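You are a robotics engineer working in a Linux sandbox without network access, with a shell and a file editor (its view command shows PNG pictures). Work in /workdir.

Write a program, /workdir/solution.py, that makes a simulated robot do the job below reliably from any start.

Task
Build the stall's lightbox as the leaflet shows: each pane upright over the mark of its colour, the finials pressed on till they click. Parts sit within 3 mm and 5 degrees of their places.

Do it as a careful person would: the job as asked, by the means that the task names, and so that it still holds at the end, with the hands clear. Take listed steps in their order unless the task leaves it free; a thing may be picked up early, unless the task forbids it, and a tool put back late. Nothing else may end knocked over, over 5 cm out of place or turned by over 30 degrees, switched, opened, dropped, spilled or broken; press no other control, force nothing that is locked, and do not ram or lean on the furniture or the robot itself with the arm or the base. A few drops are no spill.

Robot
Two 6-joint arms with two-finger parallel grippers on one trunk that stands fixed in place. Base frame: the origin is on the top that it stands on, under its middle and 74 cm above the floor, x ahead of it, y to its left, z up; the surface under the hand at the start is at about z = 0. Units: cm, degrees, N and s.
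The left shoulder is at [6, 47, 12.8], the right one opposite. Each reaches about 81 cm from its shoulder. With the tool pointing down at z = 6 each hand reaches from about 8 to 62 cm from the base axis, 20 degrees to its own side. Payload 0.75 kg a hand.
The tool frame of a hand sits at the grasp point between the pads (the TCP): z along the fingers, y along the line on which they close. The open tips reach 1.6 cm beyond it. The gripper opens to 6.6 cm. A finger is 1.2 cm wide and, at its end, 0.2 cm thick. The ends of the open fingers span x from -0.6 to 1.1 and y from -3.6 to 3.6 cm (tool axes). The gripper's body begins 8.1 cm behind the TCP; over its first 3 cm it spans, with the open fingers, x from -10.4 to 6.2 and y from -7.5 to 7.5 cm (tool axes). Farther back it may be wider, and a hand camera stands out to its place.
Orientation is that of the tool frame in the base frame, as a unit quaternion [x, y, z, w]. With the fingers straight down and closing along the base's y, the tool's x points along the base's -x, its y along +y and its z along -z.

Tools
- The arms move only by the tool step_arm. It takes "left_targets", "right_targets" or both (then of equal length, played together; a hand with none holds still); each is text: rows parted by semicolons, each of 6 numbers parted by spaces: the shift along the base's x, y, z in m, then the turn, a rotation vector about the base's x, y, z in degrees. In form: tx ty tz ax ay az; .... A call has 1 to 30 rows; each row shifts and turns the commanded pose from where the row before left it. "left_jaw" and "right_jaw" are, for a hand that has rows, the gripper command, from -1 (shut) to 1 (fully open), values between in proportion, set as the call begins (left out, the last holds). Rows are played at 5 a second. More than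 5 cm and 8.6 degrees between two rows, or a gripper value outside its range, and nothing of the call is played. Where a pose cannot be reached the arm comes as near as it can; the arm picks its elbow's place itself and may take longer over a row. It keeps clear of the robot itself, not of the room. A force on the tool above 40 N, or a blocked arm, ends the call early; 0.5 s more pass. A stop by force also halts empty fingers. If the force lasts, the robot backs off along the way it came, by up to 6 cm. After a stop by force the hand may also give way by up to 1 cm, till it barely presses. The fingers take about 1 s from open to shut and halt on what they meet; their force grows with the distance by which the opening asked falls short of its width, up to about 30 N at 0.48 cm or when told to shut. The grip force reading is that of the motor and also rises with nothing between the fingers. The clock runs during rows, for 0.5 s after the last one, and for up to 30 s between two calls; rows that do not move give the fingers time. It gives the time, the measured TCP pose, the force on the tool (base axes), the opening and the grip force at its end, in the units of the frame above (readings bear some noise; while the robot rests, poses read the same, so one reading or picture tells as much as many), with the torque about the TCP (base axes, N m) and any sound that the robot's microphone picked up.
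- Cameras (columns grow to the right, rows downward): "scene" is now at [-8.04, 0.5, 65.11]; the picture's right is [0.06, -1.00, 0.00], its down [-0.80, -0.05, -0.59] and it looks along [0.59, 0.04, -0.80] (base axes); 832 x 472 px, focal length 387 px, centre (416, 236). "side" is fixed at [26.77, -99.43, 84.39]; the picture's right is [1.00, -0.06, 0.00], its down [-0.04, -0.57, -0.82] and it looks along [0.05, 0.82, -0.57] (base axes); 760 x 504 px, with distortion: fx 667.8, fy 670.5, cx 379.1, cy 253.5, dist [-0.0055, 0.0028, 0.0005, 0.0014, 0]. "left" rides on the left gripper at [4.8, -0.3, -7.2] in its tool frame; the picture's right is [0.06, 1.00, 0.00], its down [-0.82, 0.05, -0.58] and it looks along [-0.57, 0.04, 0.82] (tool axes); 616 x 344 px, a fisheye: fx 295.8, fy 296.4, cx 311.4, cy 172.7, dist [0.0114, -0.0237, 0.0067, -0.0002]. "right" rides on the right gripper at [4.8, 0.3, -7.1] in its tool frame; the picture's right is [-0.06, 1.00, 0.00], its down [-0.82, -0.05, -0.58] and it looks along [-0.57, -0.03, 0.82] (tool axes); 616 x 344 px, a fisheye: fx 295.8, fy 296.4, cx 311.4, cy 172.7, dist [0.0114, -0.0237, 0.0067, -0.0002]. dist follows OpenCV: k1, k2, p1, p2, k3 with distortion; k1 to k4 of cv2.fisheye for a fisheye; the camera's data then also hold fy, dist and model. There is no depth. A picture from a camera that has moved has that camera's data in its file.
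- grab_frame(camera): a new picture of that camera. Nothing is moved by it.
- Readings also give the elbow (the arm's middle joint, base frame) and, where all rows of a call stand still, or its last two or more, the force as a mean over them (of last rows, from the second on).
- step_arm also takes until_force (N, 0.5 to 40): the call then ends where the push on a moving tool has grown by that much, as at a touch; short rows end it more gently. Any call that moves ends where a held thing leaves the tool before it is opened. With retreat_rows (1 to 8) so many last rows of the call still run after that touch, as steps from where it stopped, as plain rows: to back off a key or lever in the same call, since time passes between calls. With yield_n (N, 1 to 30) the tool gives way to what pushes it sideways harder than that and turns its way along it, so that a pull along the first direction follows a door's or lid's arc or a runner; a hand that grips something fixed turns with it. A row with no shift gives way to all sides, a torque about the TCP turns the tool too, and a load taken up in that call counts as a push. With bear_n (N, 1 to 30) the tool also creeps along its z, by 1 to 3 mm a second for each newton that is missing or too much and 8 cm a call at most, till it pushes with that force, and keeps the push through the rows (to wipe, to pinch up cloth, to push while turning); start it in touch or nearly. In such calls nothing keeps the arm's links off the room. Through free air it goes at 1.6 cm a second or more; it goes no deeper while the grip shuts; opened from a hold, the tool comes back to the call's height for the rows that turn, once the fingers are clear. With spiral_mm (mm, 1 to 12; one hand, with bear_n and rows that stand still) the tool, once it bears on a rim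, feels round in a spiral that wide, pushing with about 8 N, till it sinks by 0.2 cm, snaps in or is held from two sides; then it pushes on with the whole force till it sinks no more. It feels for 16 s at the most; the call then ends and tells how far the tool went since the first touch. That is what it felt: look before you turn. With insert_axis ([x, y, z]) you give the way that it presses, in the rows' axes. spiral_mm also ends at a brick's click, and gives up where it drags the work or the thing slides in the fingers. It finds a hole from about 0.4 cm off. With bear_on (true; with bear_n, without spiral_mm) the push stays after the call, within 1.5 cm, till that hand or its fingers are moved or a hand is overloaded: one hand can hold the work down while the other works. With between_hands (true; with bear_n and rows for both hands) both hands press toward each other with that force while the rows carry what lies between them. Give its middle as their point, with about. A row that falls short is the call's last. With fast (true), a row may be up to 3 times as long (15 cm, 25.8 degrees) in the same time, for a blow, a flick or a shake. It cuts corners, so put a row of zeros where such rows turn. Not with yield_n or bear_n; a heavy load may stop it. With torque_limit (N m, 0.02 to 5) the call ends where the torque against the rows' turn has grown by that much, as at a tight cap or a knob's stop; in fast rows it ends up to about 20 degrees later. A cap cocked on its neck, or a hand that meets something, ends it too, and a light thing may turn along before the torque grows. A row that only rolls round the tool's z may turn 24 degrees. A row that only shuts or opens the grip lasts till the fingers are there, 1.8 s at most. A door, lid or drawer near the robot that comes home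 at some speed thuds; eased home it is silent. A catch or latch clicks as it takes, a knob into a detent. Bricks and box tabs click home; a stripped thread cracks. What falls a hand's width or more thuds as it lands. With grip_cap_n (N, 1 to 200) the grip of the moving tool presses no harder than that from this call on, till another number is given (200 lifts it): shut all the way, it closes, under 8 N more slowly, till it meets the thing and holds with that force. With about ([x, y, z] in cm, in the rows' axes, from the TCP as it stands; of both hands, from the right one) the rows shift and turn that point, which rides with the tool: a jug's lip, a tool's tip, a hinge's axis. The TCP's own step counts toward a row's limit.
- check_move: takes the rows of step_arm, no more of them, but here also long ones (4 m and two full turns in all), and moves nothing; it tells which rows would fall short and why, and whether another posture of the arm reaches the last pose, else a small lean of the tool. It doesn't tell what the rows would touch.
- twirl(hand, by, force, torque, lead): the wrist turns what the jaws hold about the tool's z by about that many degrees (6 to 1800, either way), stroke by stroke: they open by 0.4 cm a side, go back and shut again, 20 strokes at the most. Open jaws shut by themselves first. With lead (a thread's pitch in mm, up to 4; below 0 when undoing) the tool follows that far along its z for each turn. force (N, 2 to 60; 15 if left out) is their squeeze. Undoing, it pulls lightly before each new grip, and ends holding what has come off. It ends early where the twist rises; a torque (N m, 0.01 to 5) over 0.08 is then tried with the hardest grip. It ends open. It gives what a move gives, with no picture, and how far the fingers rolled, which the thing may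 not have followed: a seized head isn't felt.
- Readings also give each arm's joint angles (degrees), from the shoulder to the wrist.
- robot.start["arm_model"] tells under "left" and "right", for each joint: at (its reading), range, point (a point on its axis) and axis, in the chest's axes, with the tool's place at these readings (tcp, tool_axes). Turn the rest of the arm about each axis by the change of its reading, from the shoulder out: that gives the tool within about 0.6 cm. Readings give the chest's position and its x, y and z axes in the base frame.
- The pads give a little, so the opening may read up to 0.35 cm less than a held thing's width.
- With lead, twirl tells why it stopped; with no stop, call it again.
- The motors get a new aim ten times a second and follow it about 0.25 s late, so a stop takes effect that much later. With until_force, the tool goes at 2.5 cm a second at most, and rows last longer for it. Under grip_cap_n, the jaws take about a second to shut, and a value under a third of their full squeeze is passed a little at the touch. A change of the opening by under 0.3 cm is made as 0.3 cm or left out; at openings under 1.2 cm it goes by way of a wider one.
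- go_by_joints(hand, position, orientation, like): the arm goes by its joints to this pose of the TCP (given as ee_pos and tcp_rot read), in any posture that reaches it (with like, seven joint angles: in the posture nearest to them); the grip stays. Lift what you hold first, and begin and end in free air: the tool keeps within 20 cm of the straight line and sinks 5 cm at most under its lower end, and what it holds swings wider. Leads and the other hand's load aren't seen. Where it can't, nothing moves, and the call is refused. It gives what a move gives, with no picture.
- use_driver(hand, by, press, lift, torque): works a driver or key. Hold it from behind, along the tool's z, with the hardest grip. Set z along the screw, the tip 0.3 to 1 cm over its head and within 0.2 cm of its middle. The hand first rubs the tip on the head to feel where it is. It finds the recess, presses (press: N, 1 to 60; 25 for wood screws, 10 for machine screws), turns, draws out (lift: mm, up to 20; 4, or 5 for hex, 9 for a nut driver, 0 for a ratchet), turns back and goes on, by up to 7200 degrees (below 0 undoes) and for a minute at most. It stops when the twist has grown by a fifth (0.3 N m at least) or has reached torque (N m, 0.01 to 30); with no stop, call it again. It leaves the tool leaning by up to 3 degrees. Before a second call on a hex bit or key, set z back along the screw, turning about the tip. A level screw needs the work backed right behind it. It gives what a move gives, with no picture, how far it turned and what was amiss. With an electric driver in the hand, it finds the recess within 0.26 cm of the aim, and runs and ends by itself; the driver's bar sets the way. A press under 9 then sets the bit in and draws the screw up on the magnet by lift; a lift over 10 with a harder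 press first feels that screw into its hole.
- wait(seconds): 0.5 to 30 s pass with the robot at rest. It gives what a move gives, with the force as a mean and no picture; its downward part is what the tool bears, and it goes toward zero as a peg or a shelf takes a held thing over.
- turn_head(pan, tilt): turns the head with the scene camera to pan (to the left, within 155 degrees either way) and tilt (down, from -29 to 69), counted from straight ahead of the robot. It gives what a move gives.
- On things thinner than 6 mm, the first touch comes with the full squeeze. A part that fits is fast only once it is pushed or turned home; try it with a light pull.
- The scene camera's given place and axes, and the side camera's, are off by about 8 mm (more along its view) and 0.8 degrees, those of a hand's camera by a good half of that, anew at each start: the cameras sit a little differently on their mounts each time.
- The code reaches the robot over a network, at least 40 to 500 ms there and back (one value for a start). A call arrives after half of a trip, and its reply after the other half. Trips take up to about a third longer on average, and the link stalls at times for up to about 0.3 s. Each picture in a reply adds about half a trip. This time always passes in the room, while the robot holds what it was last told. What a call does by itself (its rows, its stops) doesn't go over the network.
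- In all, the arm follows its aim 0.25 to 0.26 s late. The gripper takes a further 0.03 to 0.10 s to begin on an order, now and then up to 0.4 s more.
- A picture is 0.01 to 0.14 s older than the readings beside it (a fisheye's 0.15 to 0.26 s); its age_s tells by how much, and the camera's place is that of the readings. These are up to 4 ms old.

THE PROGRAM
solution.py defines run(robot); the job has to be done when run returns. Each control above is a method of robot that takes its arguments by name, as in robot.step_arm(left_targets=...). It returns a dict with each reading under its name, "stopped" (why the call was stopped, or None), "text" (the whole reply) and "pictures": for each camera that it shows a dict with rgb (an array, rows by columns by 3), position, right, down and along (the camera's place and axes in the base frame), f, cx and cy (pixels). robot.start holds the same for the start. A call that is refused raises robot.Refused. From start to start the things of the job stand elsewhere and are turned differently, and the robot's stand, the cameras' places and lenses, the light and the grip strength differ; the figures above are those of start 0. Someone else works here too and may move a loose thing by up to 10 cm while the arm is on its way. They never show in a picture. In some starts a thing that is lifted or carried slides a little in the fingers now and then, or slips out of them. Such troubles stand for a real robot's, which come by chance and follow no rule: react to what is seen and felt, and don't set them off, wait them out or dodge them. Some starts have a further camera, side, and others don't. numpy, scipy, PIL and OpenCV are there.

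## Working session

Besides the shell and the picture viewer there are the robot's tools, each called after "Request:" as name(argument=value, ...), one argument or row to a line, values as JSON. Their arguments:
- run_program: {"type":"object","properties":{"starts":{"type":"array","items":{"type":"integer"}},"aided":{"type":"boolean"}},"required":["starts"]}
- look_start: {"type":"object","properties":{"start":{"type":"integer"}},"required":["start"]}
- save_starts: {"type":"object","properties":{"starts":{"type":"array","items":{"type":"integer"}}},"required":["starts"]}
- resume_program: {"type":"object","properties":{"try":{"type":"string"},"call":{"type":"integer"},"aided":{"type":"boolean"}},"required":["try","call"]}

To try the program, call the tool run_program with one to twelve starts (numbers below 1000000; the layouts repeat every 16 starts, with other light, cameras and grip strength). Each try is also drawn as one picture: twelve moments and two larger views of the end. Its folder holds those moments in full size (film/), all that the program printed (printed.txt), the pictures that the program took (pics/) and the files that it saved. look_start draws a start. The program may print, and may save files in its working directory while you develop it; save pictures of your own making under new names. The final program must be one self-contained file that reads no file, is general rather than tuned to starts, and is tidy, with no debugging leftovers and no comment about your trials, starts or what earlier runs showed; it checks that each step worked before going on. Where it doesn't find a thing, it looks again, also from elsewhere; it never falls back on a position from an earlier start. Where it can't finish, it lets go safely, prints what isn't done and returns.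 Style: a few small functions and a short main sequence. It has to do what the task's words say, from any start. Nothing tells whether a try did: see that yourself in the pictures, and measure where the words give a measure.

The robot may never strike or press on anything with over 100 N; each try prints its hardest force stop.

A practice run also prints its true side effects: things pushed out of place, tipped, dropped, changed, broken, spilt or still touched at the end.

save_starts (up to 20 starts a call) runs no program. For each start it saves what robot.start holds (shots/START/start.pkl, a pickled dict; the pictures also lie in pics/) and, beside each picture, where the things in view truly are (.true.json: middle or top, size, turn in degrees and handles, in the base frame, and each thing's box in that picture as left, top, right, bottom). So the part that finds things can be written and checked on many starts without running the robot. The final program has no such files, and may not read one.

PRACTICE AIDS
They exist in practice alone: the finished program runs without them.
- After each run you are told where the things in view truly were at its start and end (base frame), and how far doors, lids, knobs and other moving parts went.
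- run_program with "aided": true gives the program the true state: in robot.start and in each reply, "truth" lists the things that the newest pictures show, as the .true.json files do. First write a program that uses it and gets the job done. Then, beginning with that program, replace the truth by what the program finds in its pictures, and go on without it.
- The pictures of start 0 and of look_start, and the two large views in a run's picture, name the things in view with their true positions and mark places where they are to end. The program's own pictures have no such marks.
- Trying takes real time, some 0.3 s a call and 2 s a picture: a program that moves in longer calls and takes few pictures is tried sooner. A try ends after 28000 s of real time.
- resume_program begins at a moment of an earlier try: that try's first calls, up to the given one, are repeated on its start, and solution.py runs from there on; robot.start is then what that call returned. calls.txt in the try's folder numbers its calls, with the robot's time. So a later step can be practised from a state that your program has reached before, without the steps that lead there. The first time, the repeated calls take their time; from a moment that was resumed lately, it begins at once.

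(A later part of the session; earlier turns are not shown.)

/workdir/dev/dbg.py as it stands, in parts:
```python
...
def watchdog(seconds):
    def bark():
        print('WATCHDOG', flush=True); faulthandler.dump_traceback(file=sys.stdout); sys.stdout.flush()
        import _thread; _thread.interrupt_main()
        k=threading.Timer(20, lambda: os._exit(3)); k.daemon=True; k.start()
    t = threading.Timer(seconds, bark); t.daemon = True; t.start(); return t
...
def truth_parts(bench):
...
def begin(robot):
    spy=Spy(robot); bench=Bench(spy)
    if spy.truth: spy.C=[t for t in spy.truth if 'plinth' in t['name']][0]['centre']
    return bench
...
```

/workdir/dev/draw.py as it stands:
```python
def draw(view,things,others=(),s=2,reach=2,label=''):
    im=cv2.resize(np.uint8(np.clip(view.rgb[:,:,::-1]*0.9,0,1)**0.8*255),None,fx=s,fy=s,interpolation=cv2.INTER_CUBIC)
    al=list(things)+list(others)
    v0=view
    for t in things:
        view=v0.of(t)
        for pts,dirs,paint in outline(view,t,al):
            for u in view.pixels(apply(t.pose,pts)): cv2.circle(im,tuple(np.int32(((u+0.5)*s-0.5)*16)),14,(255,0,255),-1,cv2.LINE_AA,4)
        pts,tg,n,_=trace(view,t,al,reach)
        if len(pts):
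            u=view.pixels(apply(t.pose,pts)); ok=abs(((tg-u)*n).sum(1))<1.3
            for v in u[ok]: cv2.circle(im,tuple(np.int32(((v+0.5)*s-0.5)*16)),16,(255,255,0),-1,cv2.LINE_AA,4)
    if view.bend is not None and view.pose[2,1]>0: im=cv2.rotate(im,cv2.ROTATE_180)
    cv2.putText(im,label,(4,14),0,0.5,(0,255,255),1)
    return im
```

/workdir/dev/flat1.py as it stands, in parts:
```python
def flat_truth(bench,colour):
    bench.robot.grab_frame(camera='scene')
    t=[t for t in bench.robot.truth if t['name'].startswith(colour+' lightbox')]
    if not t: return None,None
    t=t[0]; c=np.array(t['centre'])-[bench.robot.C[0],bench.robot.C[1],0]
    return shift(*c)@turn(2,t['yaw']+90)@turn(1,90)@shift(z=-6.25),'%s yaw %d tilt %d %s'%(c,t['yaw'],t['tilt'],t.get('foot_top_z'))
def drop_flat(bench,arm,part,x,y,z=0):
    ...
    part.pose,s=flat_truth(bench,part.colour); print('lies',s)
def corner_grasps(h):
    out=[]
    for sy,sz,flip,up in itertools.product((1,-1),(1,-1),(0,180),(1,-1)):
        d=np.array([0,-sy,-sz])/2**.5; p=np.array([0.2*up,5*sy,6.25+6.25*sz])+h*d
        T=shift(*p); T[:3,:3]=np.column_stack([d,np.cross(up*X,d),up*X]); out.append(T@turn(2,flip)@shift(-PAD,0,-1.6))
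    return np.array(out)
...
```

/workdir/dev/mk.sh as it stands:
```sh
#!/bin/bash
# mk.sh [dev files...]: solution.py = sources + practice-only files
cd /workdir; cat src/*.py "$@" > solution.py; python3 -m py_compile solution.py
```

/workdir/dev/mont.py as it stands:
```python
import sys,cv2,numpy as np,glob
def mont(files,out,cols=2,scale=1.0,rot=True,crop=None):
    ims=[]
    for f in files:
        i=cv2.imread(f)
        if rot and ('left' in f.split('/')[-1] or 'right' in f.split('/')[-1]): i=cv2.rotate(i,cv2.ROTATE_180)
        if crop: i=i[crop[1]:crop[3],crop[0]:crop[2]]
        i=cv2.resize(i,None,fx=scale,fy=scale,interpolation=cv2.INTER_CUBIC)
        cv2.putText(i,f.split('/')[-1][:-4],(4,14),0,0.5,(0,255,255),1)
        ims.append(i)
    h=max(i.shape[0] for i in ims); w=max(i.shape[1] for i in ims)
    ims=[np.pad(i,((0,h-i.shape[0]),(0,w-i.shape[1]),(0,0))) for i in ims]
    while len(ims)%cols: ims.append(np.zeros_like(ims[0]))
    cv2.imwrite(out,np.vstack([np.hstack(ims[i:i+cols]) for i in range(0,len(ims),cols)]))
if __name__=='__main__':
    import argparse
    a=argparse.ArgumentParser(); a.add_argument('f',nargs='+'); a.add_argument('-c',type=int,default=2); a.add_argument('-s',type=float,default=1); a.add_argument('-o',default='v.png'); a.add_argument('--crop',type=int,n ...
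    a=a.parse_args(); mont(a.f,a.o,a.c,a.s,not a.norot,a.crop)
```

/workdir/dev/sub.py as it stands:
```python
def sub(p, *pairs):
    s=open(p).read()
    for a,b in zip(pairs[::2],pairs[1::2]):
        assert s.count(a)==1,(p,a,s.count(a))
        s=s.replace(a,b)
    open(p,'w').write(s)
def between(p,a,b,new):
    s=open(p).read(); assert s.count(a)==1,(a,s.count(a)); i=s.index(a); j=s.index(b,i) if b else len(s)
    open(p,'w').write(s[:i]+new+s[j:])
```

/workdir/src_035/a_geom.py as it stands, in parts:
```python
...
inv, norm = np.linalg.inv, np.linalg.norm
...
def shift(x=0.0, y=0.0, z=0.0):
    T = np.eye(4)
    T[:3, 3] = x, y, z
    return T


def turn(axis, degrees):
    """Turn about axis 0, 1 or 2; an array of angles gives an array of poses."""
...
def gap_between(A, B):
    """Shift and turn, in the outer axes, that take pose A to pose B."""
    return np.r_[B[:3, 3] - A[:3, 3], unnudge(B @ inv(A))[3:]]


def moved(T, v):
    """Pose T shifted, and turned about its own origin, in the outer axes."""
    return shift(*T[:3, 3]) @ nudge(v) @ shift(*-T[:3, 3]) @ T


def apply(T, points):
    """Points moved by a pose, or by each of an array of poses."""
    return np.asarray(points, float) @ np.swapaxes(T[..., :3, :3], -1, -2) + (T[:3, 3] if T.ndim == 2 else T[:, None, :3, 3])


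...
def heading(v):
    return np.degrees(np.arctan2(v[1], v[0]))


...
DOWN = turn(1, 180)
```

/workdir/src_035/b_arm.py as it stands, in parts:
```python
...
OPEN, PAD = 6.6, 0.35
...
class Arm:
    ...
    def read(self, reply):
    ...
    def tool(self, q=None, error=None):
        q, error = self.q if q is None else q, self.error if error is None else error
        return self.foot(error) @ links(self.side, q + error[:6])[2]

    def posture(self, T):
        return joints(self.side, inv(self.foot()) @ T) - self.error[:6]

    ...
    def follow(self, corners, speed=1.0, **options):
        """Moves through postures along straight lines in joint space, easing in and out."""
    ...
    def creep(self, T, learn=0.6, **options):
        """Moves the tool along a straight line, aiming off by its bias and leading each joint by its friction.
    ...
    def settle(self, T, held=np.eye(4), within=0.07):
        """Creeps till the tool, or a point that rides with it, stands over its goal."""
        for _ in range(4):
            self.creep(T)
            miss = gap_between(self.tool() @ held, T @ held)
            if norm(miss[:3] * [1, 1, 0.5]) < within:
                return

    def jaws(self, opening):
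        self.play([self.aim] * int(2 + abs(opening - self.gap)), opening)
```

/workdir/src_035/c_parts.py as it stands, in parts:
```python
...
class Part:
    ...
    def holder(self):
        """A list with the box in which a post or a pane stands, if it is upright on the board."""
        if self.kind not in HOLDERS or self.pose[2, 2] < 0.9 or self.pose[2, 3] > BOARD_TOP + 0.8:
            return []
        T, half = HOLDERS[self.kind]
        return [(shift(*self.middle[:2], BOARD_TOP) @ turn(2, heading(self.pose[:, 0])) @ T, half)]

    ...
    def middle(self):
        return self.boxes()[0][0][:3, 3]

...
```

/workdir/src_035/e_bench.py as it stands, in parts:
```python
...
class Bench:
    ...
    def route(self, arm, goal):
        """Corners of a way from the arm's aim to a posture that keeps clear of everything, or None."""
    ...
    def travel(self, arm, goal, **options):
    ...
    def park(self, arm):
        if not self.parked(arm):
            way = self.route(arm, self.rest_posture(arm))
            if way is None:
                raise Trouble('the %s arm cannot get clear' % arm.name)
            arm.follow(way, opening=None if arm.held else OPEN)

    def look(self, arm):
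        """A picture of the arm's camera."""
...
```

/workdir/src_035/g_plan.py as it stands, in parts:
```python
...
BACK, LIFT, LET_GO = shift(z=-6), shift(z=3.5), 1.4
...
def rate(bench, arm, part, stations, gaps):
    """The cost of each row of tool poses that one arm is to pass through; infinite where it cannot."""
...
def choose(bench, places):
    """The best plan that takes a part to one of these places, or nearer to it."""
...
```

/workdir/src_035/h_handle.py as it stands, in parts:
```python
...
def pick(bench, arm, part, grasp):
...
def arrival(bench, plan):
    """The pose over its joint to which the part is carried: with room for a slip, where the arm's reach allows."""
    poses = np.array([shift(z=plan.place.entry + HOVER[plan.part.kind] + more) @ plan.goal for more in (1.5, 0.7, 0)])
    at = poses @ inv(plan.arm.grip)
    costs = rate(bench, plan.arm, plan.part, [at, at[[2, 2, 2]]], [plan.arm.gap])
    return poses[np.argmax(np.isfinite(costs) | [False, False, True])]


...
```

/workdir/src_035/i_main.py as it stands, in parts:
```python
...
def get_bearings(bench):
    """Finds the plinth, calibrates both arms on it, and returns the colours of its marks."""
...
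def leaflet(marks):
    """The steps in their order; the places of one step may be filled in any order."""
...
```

View /workdir/v.png

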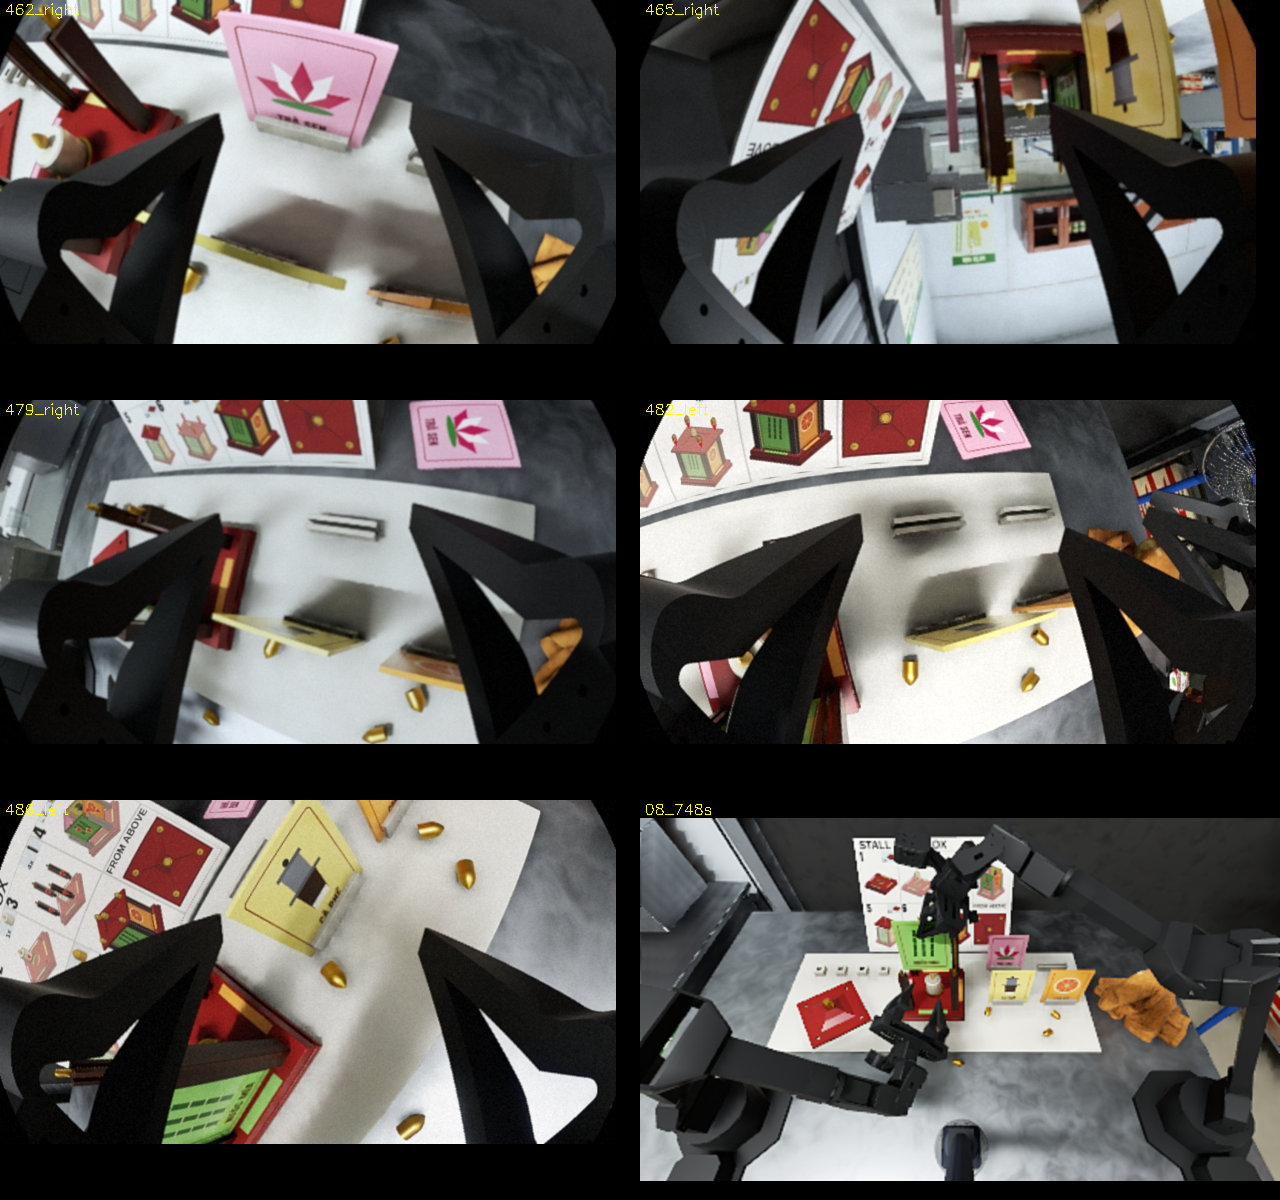

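```bash
cd /workdir; python3 - <<'E'
s=open('dev/flat1.py').read()
head=s[:s.index('def corner_grasps')]
open('dev/flat2.py','w').write(head+'''
def level(part,z=0.2):
    P=part.pose; n=P[:3,0]*np.sign(P[2,0]); P=moved(P,np.r_[0,0,0,np.degrees(np.cross(n,Z))]); return shift(z=z-apply(P,6.25*Z)[2])@P
TIP=shift(-PAD,0,-1.6)
def best(bench,arm,part,stations,gap=OPEN):
    cost=rate(bench,arm,part,[shift(z=0.4)@s for s in stations],[gap]*len(stations)); print('  cost',cost.min()); return cost.argmin()
def drag(bench,arm,part,press):
    T,s=flat_truth(bench,part.colour); part.pose=T; c=part.middle; yaw=heading(T[:,2]); dyaw=(0-yaw+45)%90-45
    L=12.5 if abs((yaw+dyaw+45)%180-45)<45 else 10
    at=np.array([shift(*c[:2],0.4)@turn(2,a)@DOWN@TIP for a in range(0,360,30)])
    to=shift(-16-L/2+0.3-c[0],-27-c[1])@shift(*c)@turn(2,dyaw)@shift(*-c)@at
    k=best(bench,arm,part,[at,to]); at,to=at[k],to[k]
    bench.travel(arm,arm.posture(at@BACK),opening=OPEN); arm.creep(at@shift(z=-2),opening=5); arm.settle(at@shift(z=-0.6)); arm.creep(at@shift(z=press),learn=0)
    print('DRAG',press,'from',s,'by',gap_between(at,to),'F',arm.force,gap_between(at,arm.tool())); v=gap_between(at,to); z0=arm.tool()[2,3]
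    for sh in (0.33,0.66,1):
        arm.creep(moved(at,v*sh)@shift(z=press),learn=0); print('  ',flat_truth(bench,part.colour)[1],'F',arm.force,gap_between(moved(at,v*sh),arm.tool()))
    arm.creep(arm.tool()@BACK,learn=0); part.pose,s=flat_truth(bench,part.colour); print('  dragged',s); return L
def stand(bench,arm,part,L,pitch,over,press):
    y=part.middle[1]; print('STAND pitch',pitch,'over',over,'press',press,'L',L)
    def pose(th,r,z=0):
        tip=shift(-16-r*np.cos(np.radians(th)),y,r*np.sin(np.radians(th))+z)
        return np.array([tip@turn(1,pitch-90)@turn(2,90)@DOWN@shift(0,OPEN/2,0)@turn(2,f)@TIP for f in (0,180)])
    k=best(bench,arm,part,[pose(0,L+1),pose(45,L),pose(90,L)]); P=lambda *a:pose(*a)[k]
    bench.travel(arm,arm.posture(shift(z=4)@P(0,L+1.5)),opening=OPEN); bench.look(arm)
    arm.settle(P(0,L+1.5,0.7)); arm.creep(P(0,L+1.5,-press),learn=0); print('  down',arm.force,gap_between(P(0,L+1.5),arm.tool()))
    def tip():
        t=apply(arm.tool(),[[PAD,s*OPEN/2,1.6] for s in (1,-1)]); t=t[t[:,0].argmin()]; return np.hypot(t[0]+16,t[2]),np.degrees(np.arctan2(t[2],-16-t[0]))
    r=L+1.5
    for _ in range(7):
        want=r-over; arm.creep(P(0,want,-press),learn=0); r=tip()[0]; print('  push want %.2f r %.2f'%(want,r),arm.force)
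        if r>want+0.6*over and r<L+0.6: break
    print('  ',flat_truth(bench,part.colour)[1]); bench.look(arm)
    for th in (5,12,20,28,36,44,52,60):
        arm.creep(P(th,max(r,L-1.5)-over),learn=0); r,a=tip(); print('  th',th,'r %.2f a %.1f'%(r,a),arm.force,flat_truth(bench,part.colour)[1])
        if th in (20,44,60): bench.look(arm)
    arm.creep(P(35,L+0.5),learn=0); arm.creep(P(15,L+2,1),learn=0); arm.creep(shift(z=6)@arm.tool(),learn=0); print('  end',flat_truth(bench,part.colour)[1])
def drops(bench,marks):
    places=[p for step in leaflet(marks) for p in step if p.kind=='pane']; rnd=np.random.default_rng(int(bench.parts[8].pose[0,3]*100+5000))
    while places:
        plan=choose(bench,places); arm,grasp=(plan.arm.partner,plan.giver[0]) if plan.giver else (plan.arm,plan.grasp); part=plan.part
        places=[p for p in places if p.colour!=part.colour]
        pick(bench,arm,part,grasp); goal=plan.giver[1] if plan.giver else arrival(bench,plan)
        way=np.vstack([arm.aim,bench.route(arm,arm.posture(goal@inv(arm.grip)))]); s=rnd.uniform(0,0.8)*(len(way)-1); i=int(s)
        arm.follow(np.vstack([way[1:i+1],way[i]+(s-i)*(way[i+1]-way[i])])); where=part.middle; arm.held=None; arm.jaws(OPEN)
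        arm.creep(arm.tool()@BACK,learn=0); bench.parts.remove(part); bench.park(arm); print('DROP',part,'from',where,'->',flat_truth(bench,part.colour)[1])
def run(robot):
    watchdog(1500); bench=DBG['bench']=begin(robot); marks=get_bearings(bench)
    bench.parts=truth_parts(bench); bench.fixtures=[b for p in bench.parts for b in p.holder()]
    cx=[t for t in robot.start['truth'] if 'candle' in t['name']][0]['centre'][0]
    if cx not in (24.9,23.7): return drops(bench,marks)
    arm=bench.arms[1]; part=[p for p in bench.parts if p.colour=='orange'][0]
    drop_flat(bench,arm,part,-27,-25)
    for pitch,over,press in ((80,0.5,0.3),(45,0.6,0.3)) if cx==24.9 else ((65,0.4,0.15),(38,0.8,0.2)):
        try: L=drag(bench,arm,part,press); stand(bench,arm,part,L,pitch,over,press)
        except Trouble as t: print('trouble',t); arm.creep(shift(z=6)@arm.tool(),learn=0)
''')
E
dev/mk.sh dev/draw.py dev/dbg.py dev/flat2.py
```

```text
(no output)
```

Request:
run_program(
  starts=[0,5,2,3,4],
  aided=true,
)

```text
start 0: the program ran to its end; ended at 152 s after 74 calls; force stops 1, the hardest at 42 N; side effects: none; picture: runs/037_start0/film.png
truly, at the start (base frame, cm): green lightbox pane middle [46.5, -30.5, 7.1], turned -90.0 degrees; orange lightbox pane middle [35.0, -30.5, 7.1], turned -90.0 degrees; yellow lightbox pane middle [35.0, -17.0, 7.1], turned -90.0 degrees; pink lightbox pane middle [46.5, -17.0, 7.1], turned -90.0 degrees; grooved post middle [45.3, 35.0, 9.0], turned -180.0 degrees; grooved post middle [45.3, 29.0, 9.0], turned 90.0 degrees; grooved post middle [45.3, 23.0, 9.0], turned -180.0 degrees; grooved post middle [45.3, 17.0, 9.0], turned 90.0 degrees; battery candle middle [24.9, -13.4, 4.2], turned -102.0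 degrees; lightbox roof middle [32.4, 33.0, 3.5], turned 78.0 degrees; brass finial middle [30.4, -8.9, 1.6], turned 132.0 degrees; brass finial middle [22.4, 9.6, 1.6], turned 58.0 degrees; brass finial middle [28.8, -21.8, 1.6], turned 16.0 degrees; brass finial middle [30.0, -27.1, 1.6], turned -136.0 degrees; lightbox plinth middle [36.8, 2.0, 2.8], turned -90.0 degrees; lightbox board middle [36.8, 2.0, 1.5], turned -90.0 degrees
truly, at the end (base frame, cm): green lightbox pane middle [46.5, -30.5, 7.1], turned -90.0 degrees; orange lightbox pane middle [14.2, -24.4, 0.2], turned -94.0 degrees; yellow lightbox pane middle [35.0, -17.0, 7.1], turned -90.0 degrees; pink lightbox pane middle [46.5, -17.0, 7.1], turned -90.0 degrees; grooved post middle [45.3, 35.0, 9.0], turned -180.0 degrees; grooved post middle [45.3, 29.0, 9.0], turned 90.0 degrees; grooved post middle [45.3, 23.0, 9.0], turned -180.0 degrees; grooved post middle [45.3, 17.0, 9.0], turned 90.0 degrees; battery candle middle [24.9, -13.4, 4.2], turned -102.0 degrees; lightbox roof middle [32.4, 33.0, 3.5], turned 78.0 degrees; brass finial middle [30.4, -8.9, 1.6], turned 132.0 degrees; brass finial middle [22.4, 9.6, 1.6], turned 58.0 degrees; brass finial middle [28.8, -21.8, 1.6], turned 16.0 degrees; brass finial middle [30.0, -27.1, 1.6], turned -136.0 degrees; orange t-shirt middle [33.7, -50.8, 3.2], its own corners (two of the hem, then the upper outer ends) [[33.3, -42.9, 0.1], [34.1, -50.1, 0.1], [23.9, -55.7, 0.1], [41.4, -45.3, 0.1]], the middle of its top edge [31.4, -59.2, 0.5], 20% lying open; lightbox plinth middle [36.8, 2.0, 2.8], turned -90.0 degrees
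 [1] #26 seize orange pane true [ -1.8 -32.5   7.1] yaw -90 tilt 2 | est-true [ 0.43 -0.   -0.03] yaw -0.3 tilt 1.3 fit 0.87/171 moved [ 0.34 -0.01  0.   -0.18 -1.34 -0.27]
drop cost 0.2645881452302843
lies [-28.5 -24.7   0.2] yaw -105 tilt 90 [0.0, 0.4]
  cost 0.3011357050191594
DRAG 0.3 from [-28.5 -24.7   0.2] yaw -105 tilt 90 [0.0, 0.4] by [ 6.54 -2.21  0.    0.    0.   15.  ] F [-0.4 -2.2 19.3] [ 0.01 -0.02 -0.12  0.13 -0.01 -0.29]
   [-28.1 -24.7   0.2] yaw -105 tilt 90 [0.0, 0.4] F [-0.2  1.8  0.3] [-0.01  0.11 -0.03  0.73  0.   -0.43]
   [-26.3 -25.4   0.2] yaw -100 tilt 90 [0.0, 0.4] F [-4.5 -0.4 11.1] [-0.22  0.07 -0.13  0.28  0.63 -0.07]
   [-24.1 -25.9   0.2] yaw -96 tilt 90 [0.0, 0.4] F [-5.   0.2 11.9] [-0.22  0.49 -0.08  1.07  0.85 -0.55]
  dragged [-23.9 -26.    0.2] yaw -96 tilt 90 [0.0, 0.4]
STAND pitch 80 over 0.5 press 0.3 L 12.5
  cost inf
   #58 t=126 stopped in row 2 (right hand): the force on the tool passed its limit at 42 N (the readings are from after the stop); the commanded pose is now the measured one []
trouble the right arm was stopped: stopped in row 2 (right hand): the force on the tool passed its limit at 42 N (the readings are from after the stop); the commanded pose is now the measured one
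  cost 0.2933807506373022
DRAG 0.3 from [-23.9 -26.    0.2] yaw -96 tilt 90 [0.0, 0.4] by [ 1.91 -1.    0.    0.   -0.    6.  ] F [-0.9 -2.6 12.4] [ 0.01  0.   -0.1   0.03  0.09  0.03]
   [-23.5 -26.    0.2] yaw -95 tilt 90 [0.0, 0.4] F [-3.6  0.9 11.8] [-0.21  0.3  -0.12  0.45  0.07  0.14]
   [-23.  -26.1   0.2] yaw -95 tilt 90 [0.0, 0.4] F [-1.   1.8  4.2] [-0.13  0.3  -0.09  0.76  0.05  0.36]
   [-22.7 -26.3   0.2] yaw -94 tilt 90 [0.0, 0.4] F [-3.1  1.2  9.5] [-0.36  0.4  -0.09  0.61  0.12  0.19]
  dragged [-22.6 -26.4   0.2] yaw -94 tilt 90 [0.0, 0.4]
STAND pitch 45 over 0.6 press 0.3 L 12.5
  cost inf
trouble no free way for the right arm

start 5: the program ran to its end; ended at 125 s after 70 calls; force stops 1, the hardest at 62 N; side effects: none; picture: runs/037_start5/film.png
truly, at the start (base frame, cm): green lightbox pane middle [46.5, -25.5, 7.1], turned -90.0 degrees; orange lightbox pane middle [35.0, -25.5, 7.1], turned -90.0 degrees; yellow lightbox pane middle [35.0, -12.0, 7.1], turned -90.0 degrees; pink lightbox pane middle [46.5, -12.0, 7.1], turned -90.0 degrees; grooved post middle [45.3, 40.0, 9.0], turned -180.0 degrees; grooved post middle [45.3, 34.0, 9.0], turned 90.0 degrees; grooved post middle [45.3, 28.0, 9.0], turned -180.0 degrees; grooved post middle [45.3, 22.0, 9.0], turned 90.0 degrees; battery candle middle [23.7, 1.0, 4.2], turned -124.0 degrees; lightbox roof middle [31.7, 33.0, 3.5], turned 32.0 degrees; brass finial middle [31.2, -6.7, 1.6], turned -105.0 degrees; brass finial middle [18.1, 0.6, 0.8], turned -13.0 degrees; brass finial middle [30.3, -23.8, 1.6], turned -52.0 degrees; brass finial middle [25.3, -20.6, 1.6], turned -149.0 degrees; lightbox plinth middle [36.8, 7.0, 2.8], turned -90.0 degrees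; lightbox board middle [36.8, 7.0, 1.5], turned -90.0 degrees
truly, at the end (base frame, cm): green lightbox pane middle [46.5, -25.5, 7.1], turned -90.0 degrees; orange lightbox pane middle [14.3, -19.9, 0.2], turned -90.0 degrees; yellow lightbox pane middle [35.0, -12.0, 7.1], turned -90.0 degrees; pink lightbox pane middle [46.5, -12.0, 7.1], turned -90.0 degrees; grooved post middle [45.3, 40.0, 9.0], turned -180.0 degrees; grooved post middle [45.3, 34.0, 9.0], turned 90.0 degrees; grooved post middle [45.3, 28.0, 9.0], turned -180.0 degrees; grooved post middle [45.3, 22.0, 9.0], turned 90.0 degrees; battery candle middle [23.7, 1.0, 4.2], turned -124.0 degrees; lightbox roof middle [31.7, 33.0, 3.5], turned 32.0 degrees; brass finial middle [31.2, -6.7, 1.6], turned -105.0 degrees; brass finial middle [18.1, 0.6, 0.8], turned -13.0 degrees; brass finial middle [30.3, -23.8, 1.6], turned -52.0 degrees; brass finial middle [25.3, -20.6, 1.6], turned -149.0 degrees; orange t-shirt middle [33.7, -45.8, 3.2], its own corners (two of the hem, then the upper outer ends) [[33.3, -37.9, 0.1], [34.1, -45.1, 0.1], [23.9, -50.7, 0.1], [41.4, -40.3, 0.1]], the middle of its top edge [31.4, -54.2, 0.5], 20% lying open; lightbox plinth middle [36.8, 7.0, 2.8], turned -90.0 degrees
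 [1] #26 seize orange pane true [ -1.8 -32.5   7.1] yaw -90 tilt 2 | est-true [ 0.49  0.05 -0.09] yaw -0.1 tilt 1.0 fit 0.98/184 moved [ 0.22 -0.3  -0.04  0.18 -0.95  0.62]
drop cost 0.24937051674996144
lies [-28.1 -24.8   0.2] yaw -121 tilt 90 [0.0, 0.4]
  cost 0.24873279330719955
DRAG 0.15 from [-28.1 -24.8   0.2] yaw -121 tilt 90 [0.0, 0.4] by [ 6.2  -2.02  0.   -0.    0.   31.  ] F [1.4 1.1 0.8] [-0.01 -0.11 -0.19  0.19 -0.14  0.12]
   [-34.4 -31.8   0.2] yaw -120 tilt 90 [0.0, 0.4] F [ 0.7  1.6 -1. ] [-0.07  0.17  0.13  0.64 -0.11 -0.38]
   [-34.4 -31.8   0.2] yaw -120 tilt 90 [0.0, 0.4] F [0.  0.3 1.7] [-0.06 -0.03 -0.1   0.09  0.62 -0.2 ]
   [-34.4 -31.8   0.2] yaw -120 tilt 90 [0.0, 0.4] F [-0.1  0.6 -1.1] [-0.09  0.02 -0.23  0.53  0.56 -0.3 ]
  dragged [-34.4 -31.8   0.2] yaw -120 tilt 90 [0.0, 0.4]
STAND pitch 65 over 0.4 press 0.15 L 12.5
  cost inf
   #55 t=101 stopped in row 7 (right hand): the force on the tool passed its limit at 62 N (the readings are from after the stop); the commanded pose is now the measured one []
trouble the right arm was stopped: stopped in row 7 (right hand): the force on the tool passed its limit at 62 N (the readings are from after the stop); the commanded pose is now the measured one
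  cost inf
DRAG 0.2 from [-34.4 -31.8   0.2] yaw -120 tilt 90 [0.0, 0.4] by [12.4   4.97  0.    0.    0.   30.  ] F [ 0.4 -4.2 16.7] [ 0.   -0.06 -0.03 -0.13  0.09  0.11]
   [-30.6 -30.1   0.2] yaw -109 tilt 90 [0.0, 0.4] F [-2.1 -3.3  6.7] [-0.22  0.07 -0.06  0.21  0.21  0.08]
   [-26.8 -28.4   0.2] yaw -99 tilt 90 [0.0, 0.4] F [-3.5 -3.1  8.9] [-0.4   0.16 -0.08  0.2   0.57 -0.23]
   [-22.6 -26.8   0.2] yaw -90 tilt 90 [0.0, 0.4] F [-4.3 -2.2 10.3] [-0.44  0.16 -0.07  0.32  0.86 -0.32]
  dragged [-22.5 -26.9   0.2] yaw -90 tilt 90 [0.0, 0.4]
STAND pitch 38 over 0.8 press 0.2 L 12.5
  cost inf
trouble no free way for the right arm

start 2: the program crashed; ended at 185 s after 79 calls; force stops 0; side effects: sl pane yellow is still touched; sl pane pink is still touched; picture: runs/037_start2/film.png
truly, at the start (base frame, cm): green lightbox pane middle [46.5, -35.5, 7.1], turned -90.0 degrees; orange lightbox pane middle [35.0, -35.5, 7.1], turned -90.0 degrees; yellow lightbox pane middle [35.0, -22.0, 7.1], turned -90.0 degrees; pink lightbox pane middle [46.5, -22.0, 7.1], turned -90.0 degrees; grooved post middle [45.3, 30.0, 9.0], turned 180.0 degrees; grooved post middle [45.3, 24.0, 9.0], turned 90.0 degrees; grooved post middle [45.3, 18.0, 9.0], turned 180.0 degrees; grooved post middle [45.3, 12.0, 9.0], turned 90.0 degrees; battery candle middle [21.0, -4.4, 4.2], turned -91.0 degrees; lightbox roof middle [31.7, 32.8, 3.5], turned 59.0 degrees; brass finial middle [24.9, 6.5, 1.6], turned 163.0 degrees; brass finial middle [41.7, -27.1, 1.6], turned 80.0 degrees; brass finial middle [29.0, -29.4, 1.6], turned -105.0 degrees; brass finial middle [24.5, -30.5, 1.6], turned 38.0 degrees; lightbox plinth middle [36.8, -3.0, 2.8], turned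 -90.0 degrees; lightbox board middle [36.8, -3.0, 1.5], turned -90.0 degrees
truly, at the end (base frame, cm): green lightbox pane middle [49.6, -0.7, 1.4], turned 0.0 degrees; orange lightbox pane middle [32.8, -35.6, 2.9], turned -92.0 degrees; yellow lightbox pane middle [44.7, -22.9, 5.5], turned -180.0 degrees; pink lightbox pane middle [46.8, -21.9, 7.2], turned -90.0 degrees; grooved post middle [45.3, 30.0, 9.0], turned -180.0 degrees; grooved post middle [45.3, 24.0, 9.0], turned 90.0 degrees; grooved post middle [45.3, 18.0, 9.0], turned -180.0 degrees; grooved post middle [45.3, 12.0, 9.0], turned 90.0 degrees; battery candle middle [21.0, -4.4, 4.2], turned -91.0 degrees; lightbox roof middle [31.7, 32.8, 3.5], turned 59.0 degrees; brass finial middle [24.9, 6.5, 1.6], turned 163.0 degrees; brass finial middle [40.9, -27.0, 1.6], turned 71.0 degrees; brass finial middle [29.0, -29.4, 1.6], turned -105.0 degrees; brass finial middle [24.6, -30.5, 1.6], turned 38.0 degrees; lightbox plinth middle [36.8, -3.0, 2.8], turned -90.0 degrees; lightbox board middle [36.8, -3.0, 1.5], turned -90.0 degrees
 [1] #28 seize orange pane true [ -1.8 -32.5   7.1] yaw -90 tilt 2 | est-true [-0.09  0.15  0.02] yaw 0.0 tilt 0.9 fit 0.97/193 moved [-0.17 -0.06  0.02  0.42  0.82 -0.25]
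DROP orange pane from [ -1.12 -33.67  12.74] -> [ -4.  -32.6   2.9] yaw -92 tilt 107 [0.8, 4.9]
 [2] #44 seize green pane true [  9.7 -32.5   7.1] yaw -90 tilt 2 | est-true [ 0.16 -0.2  -0.08] yaw 0.0 tilt 1.1 fit 0.95/171 moved [ 0.2  -0.26 -0.06  0.09 -1.1  -0.32]
   #52 t=117  ['heard: thud']
DROP green pane from [ 7.82 -8.83 24.02] -> [12.8  2.3  1.4] yaw 0 tilt 90 [0.8, 2.0]
 [3] #59 seize yellow pane true [ -1.8 -19.    7.1] yaw -90 tilt 2 | est-true [ 0.04  0.   -0.08] yaw -0.1 tilt 0.9 fit 0.80/132 moved [-0.01 -0.07 -0.08 -0.7   0.52 -0.07]
   #67 t=153  ['heard: thud']
DROP yellow pane from [ 4.74 -8.92 19.74] -> [  6.3 -20.2   5.8] yaw -116 tilt 90 [0.8, 10.8]
 [4] #74 seize pink pane true [  9.8 -19.    7. ] yaw -90 tilt 4 | est-true [-0.03  0.06 -0.07] yaw 1.8 tilt 2.5 fit 0.44/80 moved [-0.23  0.16 -0.15  0.33  2.48 -1.27]
Traceback (most recent call last):
  File "solution.py", line 2140, in run
    if cx not in (24.9,23.7): return drops(bench,marks)
                                     ~~~~~^^^^^^^^^^^^^
  File "solution.py", line 2132, in drops
    pick(bench,arm,part,grasp); goal=plan.giver[1] if plan.giver else arrival(bench,plan)
    ~~~~^^^^^^^^^^^^^^^^^^^^^^
  File "solution.py", line 1577, in pick
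    seize(bench, arm, part, grasp)
    ~~~~~^^^^^^^^^^^^^^^^^^^^^^^^^
  File "solution.py", line 1560, in seize
    check_grip(bench, arm)
    ~~~~~~~~~~^^^^^^^^^^^^
  File "solution.py", line 1521, in check_grip
    bench.lose(part, 'is not in the fingers')
    ~~~~~~~~~~^^^^^^^^^^^^^^^^^^^^^^^^^^^^^^^
  File "solution.py", line 780, in lose
    raise Trouble('the %s %s' % (part, what))
<run_path>.Trouble: the pink pane is not in the fingers

start 3: the program ran to its end; ended at 204 s after 84 calls; force stops 0; side effects: none; picture: runs/037_start3/film.png
truly, at the start (base frame, cm): green lightbox pane middle [46.5, -30.5, 7.1], turned -90.0 degrees; orange lightbox pane middle [35.0, -30.5, 7.1], turned -90.0 degrees; yellow lightbox pane middle [35.0, -17.0, 7.1], turned -90.0 degrees; pink lightbox pane middle [46.5, -17.0, 7.1], turned -90.0 degrees; grooved post middle [45.3, 35.0, 9.0], turned -180.0 degrees; grooved post middle [45.3, 29.0, 9.0], turned 90.0 degrees; grooved post middle [45.3, 23.0, 9.0], turned -180.0 degrees; grooved post middle [45.3, 17.0, 9.0], turned 90.0 degrees; battery candle middle [18.8, 21.1, 3.4], turned 165.0 degrees; lightbox roof middle [30.8, 31.0, 3.5], turned -90.0 degrees; brass finial middle [26.4, 6.4, 1.6], turned -106.0 degrees; brass finial middle [26.4, -0.3, 1.6], turned -149.0 degrees; brass finial middle [29.6, -33.4, 1.6], turned -76.0 degrees; brass finial middle [25.2, -26.2, 1.6], turned -170.0 degrees; lightbox plinth middle [36.8, 2.0, 2.8], turned -90.0 degrees; lightbox board middle [36.8, 2.0, 1.5], turned -90.0 degrees
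truly, at the end (base frame, cm): green lightbox pane middle [63.2, -42.1, 0.2], turned 89.0 degrees; orange lightbox pane middle [23.8, -48.0, 1.2], turned 7.0 degrees; yellow lightbox pane middle [44.3, -6.8, 3.4], turned -169.0 degrees; pink lightbox pane middle [47.1, -16.0, 3.2], turned -129.0 degrees; grooved post middle [45.3, 35.0, 9.0], turned -180.0 degrees; grooved post middle [45.3, 29.0, 9.0], turned 90.0 degrees; grooved post middle [45.3, 23.0, 9.0], turned -180.0 degrees; grooved post middle [45.3, 17.0, 9.0], turned 90.0 degrees; battery candle middle [18.8, 21.1, 3.4], turned 165.0 degrees; lightbox roof middle [30.8, 31.0, 3.5], turned -90.0 degrees; brass finial middle [26.4, 6.4, 1.6], turned -106.0 degrees; brass finial middle [26.4, -0.3, 1.6], turned -149.0 degrees; brass finial middle [29.6, -33.4, 1.6], turned -76.0 degrees; brass finial middle [25.2, -26.2, 1.6], turned -170.0 degrees; orange t-shirt middle [34.4, -51.8, 2.6], its own corners (two of the hem, then the upper outer ends) [[33.9, -43.2, 0.1], [33.5, -50.2, 0.2], [24.1, -56.3, 0.2], [41.8, -45.6, 0.1]], the middle of its top edge [31.8, -60.4, 0.3], 22% lying open
 [1] #26 seize green pane true [  9.7 -32.5   7.1] yaw -90 tilt 2 | est-true [ 0.04 -0.13 -0.09] yaw 0.1 tilt 1.7 fit 0.84/169 moved [-0.32 -0.09 -0.08 -0.24  1.66 -0.58]
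   #34 t=79  ['heard: thud, thud, thud']
DROP green pane from [ 15.39 -23.    28.92] -> [ 26.4 -44.1   0.2] yaw 89 tilt 90 [0.0, 0.4]
 [2] #42 seize orange pane true [ -1.8 -32.5   7.1] yaw -90 tilt 2 | est-true [ 0.15  0.08 -0.  ] yaw 0.0 tilt 0.4 fit 0.98/170 moved [-0.07  0.08  0.01  0.14  0.38 -0.16]
   #50 t=120  ['heard: thud']
DROP orange pane from [-11.31 -38.28  19.54] -> [-13.  -50.    1.2] yaw 7 tilt 89 [0.0, 2.4]
 [3] #58 seize yellow pane true [ -1.8 -19.    7.1] yaw -90 tilt 2 | est-true [ 0.03  0.02 -0.12] yaw 0.5 tilt 1.6 fit 0.92/182 moved [-0.29 -0.04 -0.1   0.01  1.64  0.43]
   #66 t=159  ['heard: thud']
DROP yellow pane from [ 4.56 -7.56 20.34] -> [ 7.4 -8.5  3.6] yaw -167 tilt 115 [0.8, 6.4]
 [4] #73 seize pink pane true [  9.8 -19.    7. ] yaw -90 tilt 4 | est-true [0.1  0.02 0.03] yaw 0.5 tilt 2.9 fit 0.84/124 moved [-0.55 -0.06 -0.07  0.16  2.85  0.2 ]
DROP pink pane from [  4.73 -12.89  12.16] -> [ 10.3 -18.    3.2] yaw -129 tilt 90 [3.0, 3.4]

start 4: the program ran to its end; ended at 204 s after 87 calls; force stops 0; side effects: none; picture: runs/037_start4/film.png
truly, at the start (base frame, cm): green lightbox pane middle [46.5, -20.5, 7.1], turned -90.0 degrees; orange lightbox pane middle [35.0, -20.5, 7.1], turned -90.0 degrees; yellow lightbox pane middle [35.0, -7.0, 7.1], turned -90.0 degrees; pink lightbox pane middle [46.5, -7.0, 7.1], turned -90.0 degrees; grooved post middle [45.3, 45.0, 9.0], turned 180.0 degrees; grooved post middle [45.3, 39.0, 9.0], turned 90.0 degrees; grooved post middle [45.3, 33.0, 9.0], turned 180.0 degrees; grooved post middle [45.3, 27.0, 9.0], turned 90.0 degrees; battery candle middle [18.5, 10.6, 3.4], turned -64.0 degrees; lightbox roof middle [30.7, 38.8, 3.5], turned 91.0 degrees; brass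 finial middle [22.9, -0.8, 1.6], turned -179.0 degrees; brass finial middle [18.4, 19.8, 0.8], turned 42.0 degrees; brass finial middle [20.8, -14.7, 1.6], turned 175.0 degrees; brass finial middle [32.1, -24.4, 1.6], turned 172.0 degrees; lightbox plinth middle [36.8, 12.0, 2.8], turned -90.0 degrees; lightbox board middle [36.8, 12.0, 1.5], turned -90.0 degrees
truly, at the end (base frame, cm): green lightbox pane middle [42.0, -12.2, 2.4], turned -90.0 degrees; orange lightbox pane middle [35.1, -21.6, 7.0], turned -90.0 degrees; yellow lightbox pane middle [41.3, 0.9, 3.3], turned -28.0 degrees; pink lightbox pane middle [41.9, -1.7, 3.4], turned -57.0 degrees; grooved post middle [45.3, 45.0, 9.0], turned 180.0 degrees; grooved post middle [45.3, 39.0, 9.0], turned 90.0 degrees; grooved post middle [45.3, 33.0, 9.0], turned 180.0 degrees; grooved post middle [45.3, 27.0, 9.0], turned 90.0 degrees; battery candle middle [18.5, 10.6, 3.4], turned -64.0 degrees; lightbox roof middle [30.7, 38.8, 3.5], turned 91.0 degrees; brass finial middle [22.9, -0.8, 1.6], turned -179.0 degrees; brass finial middle [18.4, 19.8, 0.8], turned 42.0 degrees; brass finial middle [20.8, -14.7, 1.6], turned 175.0 degrees; brass finial middle [32.1, -24.4, 1.6], turned 172.0 degrees; orange t-shirt middle [33.7, -40.8, 3.2], its own corners (two of the hem, then the upper outer ends) [[33.3, -32.9, 0.1], [34.1, -40.1, 0.1], [23.9, -45.7, 0.1], [41.4, -35.3, 0.1]], the middle of its top edge [31.4, -49.2, 0.5], 20% lying open; lightbox plinth middle [36.8, 12.0, 2.8], turned -90.0 degrees
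 [1] #26 seize yellow pane true [ -1.8 -19.    7.1] yaw -90 tilt 2 | est-true [-0.05  0.06 -0.13] yaw -0.5 tilt 1.7 fit 0.78/147 moved [-0.3   0.13 -0.09 -0.36  1.68 -0.45]
DROP yellow pane from [  1.47 -14.38  14.23] -> [  4.6 -10.9   3. ] yaw -26 tilt 76 [0.7, 5.4]
 [2] #41 seize pink pane true [  9.8 -19.    7. ] yaw -90 tilt 4 | est-true [-0.11 -0.1  -0.24] yaw -0.9 tilt 3.8 fit 0.90/173 moved [-0.63  0.02 -0.3  -0.13  3.82  0.6 ]
DROP pink pane from [  4.98 -12.47  13.14] -> [  5.6 -13.1   3.6] yaw -55 tilt 81 [2.0, 5.2]
 [3] #59 seize orange pane true [ -1.8 -32.5   7.1] yaw -90 tilt 2 | est-true [-0.03 -0.29 -0.14] yaw 0.0 tilt 1.1 fit 0.72/159 moved [-0.22 -0.2  -0.13 -0.44  1.    0.83]
DROP orange pane from [ -2.   -32.79  10.79] -> [ -1.7 -33.6   7. ] yaw -90 tilt 4 [0.8, 13.3]
 [4] #75 seize green pane true [  9.7 -32.5   7.1] yaw -90 tilt 2 | est-true [ 0.18 -0.07 -0.18] yaw 0.5 tilt 1.5 fit 0.86/136 moved [-0.24 -0.16 -0.15 -0.08  1.47 -0.28]
DROP green pane from [  5.97 -13.59  19.14] -> [  5.2 -24.2   2.4] yaw -90 tilt 77 [0.7, 4.0]
```

```bash
cd /workdir; sed -i 's/@shift(0,OPEN\/2,0)@/@shift(0,-OPEN\/2,0)@/' dev/flat2.py; python3 - <<'E'
exec(open('/workdir/dev/sub.py').read())
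sub('dev/flat2.py',"    if cx not in (24.9,23.7): return drops(bench,marks)\n","",
"((80,0.5,0.3),(45,0.6,0.3)) if cx==24.9 else ((65,0.4,0.15),(38,0.8,0.2))","{24.9:((80,0.5,0.3),(45,0.6,0.3)),23.7:((65,0.4,0.2),(38,0.8,0.2)),18.8:((38,1.0,0.45),(55,0.8,0.45))}[cx]",
"    for th in (5,12,20,28,36,44,52,60):","    for th in (3,7,13,20,28,36,44,52,60):")
E
dev/mk.sh dev/draw.py dev/dbg.py dev/flat2.py; python3 dev/mont.py runs/037_start3/film/11*.png runs/037_start4/film/11*.png runs/037_start2/film/11*.png -c 2 --norot -s 1.3
```

```text
(no output)
```

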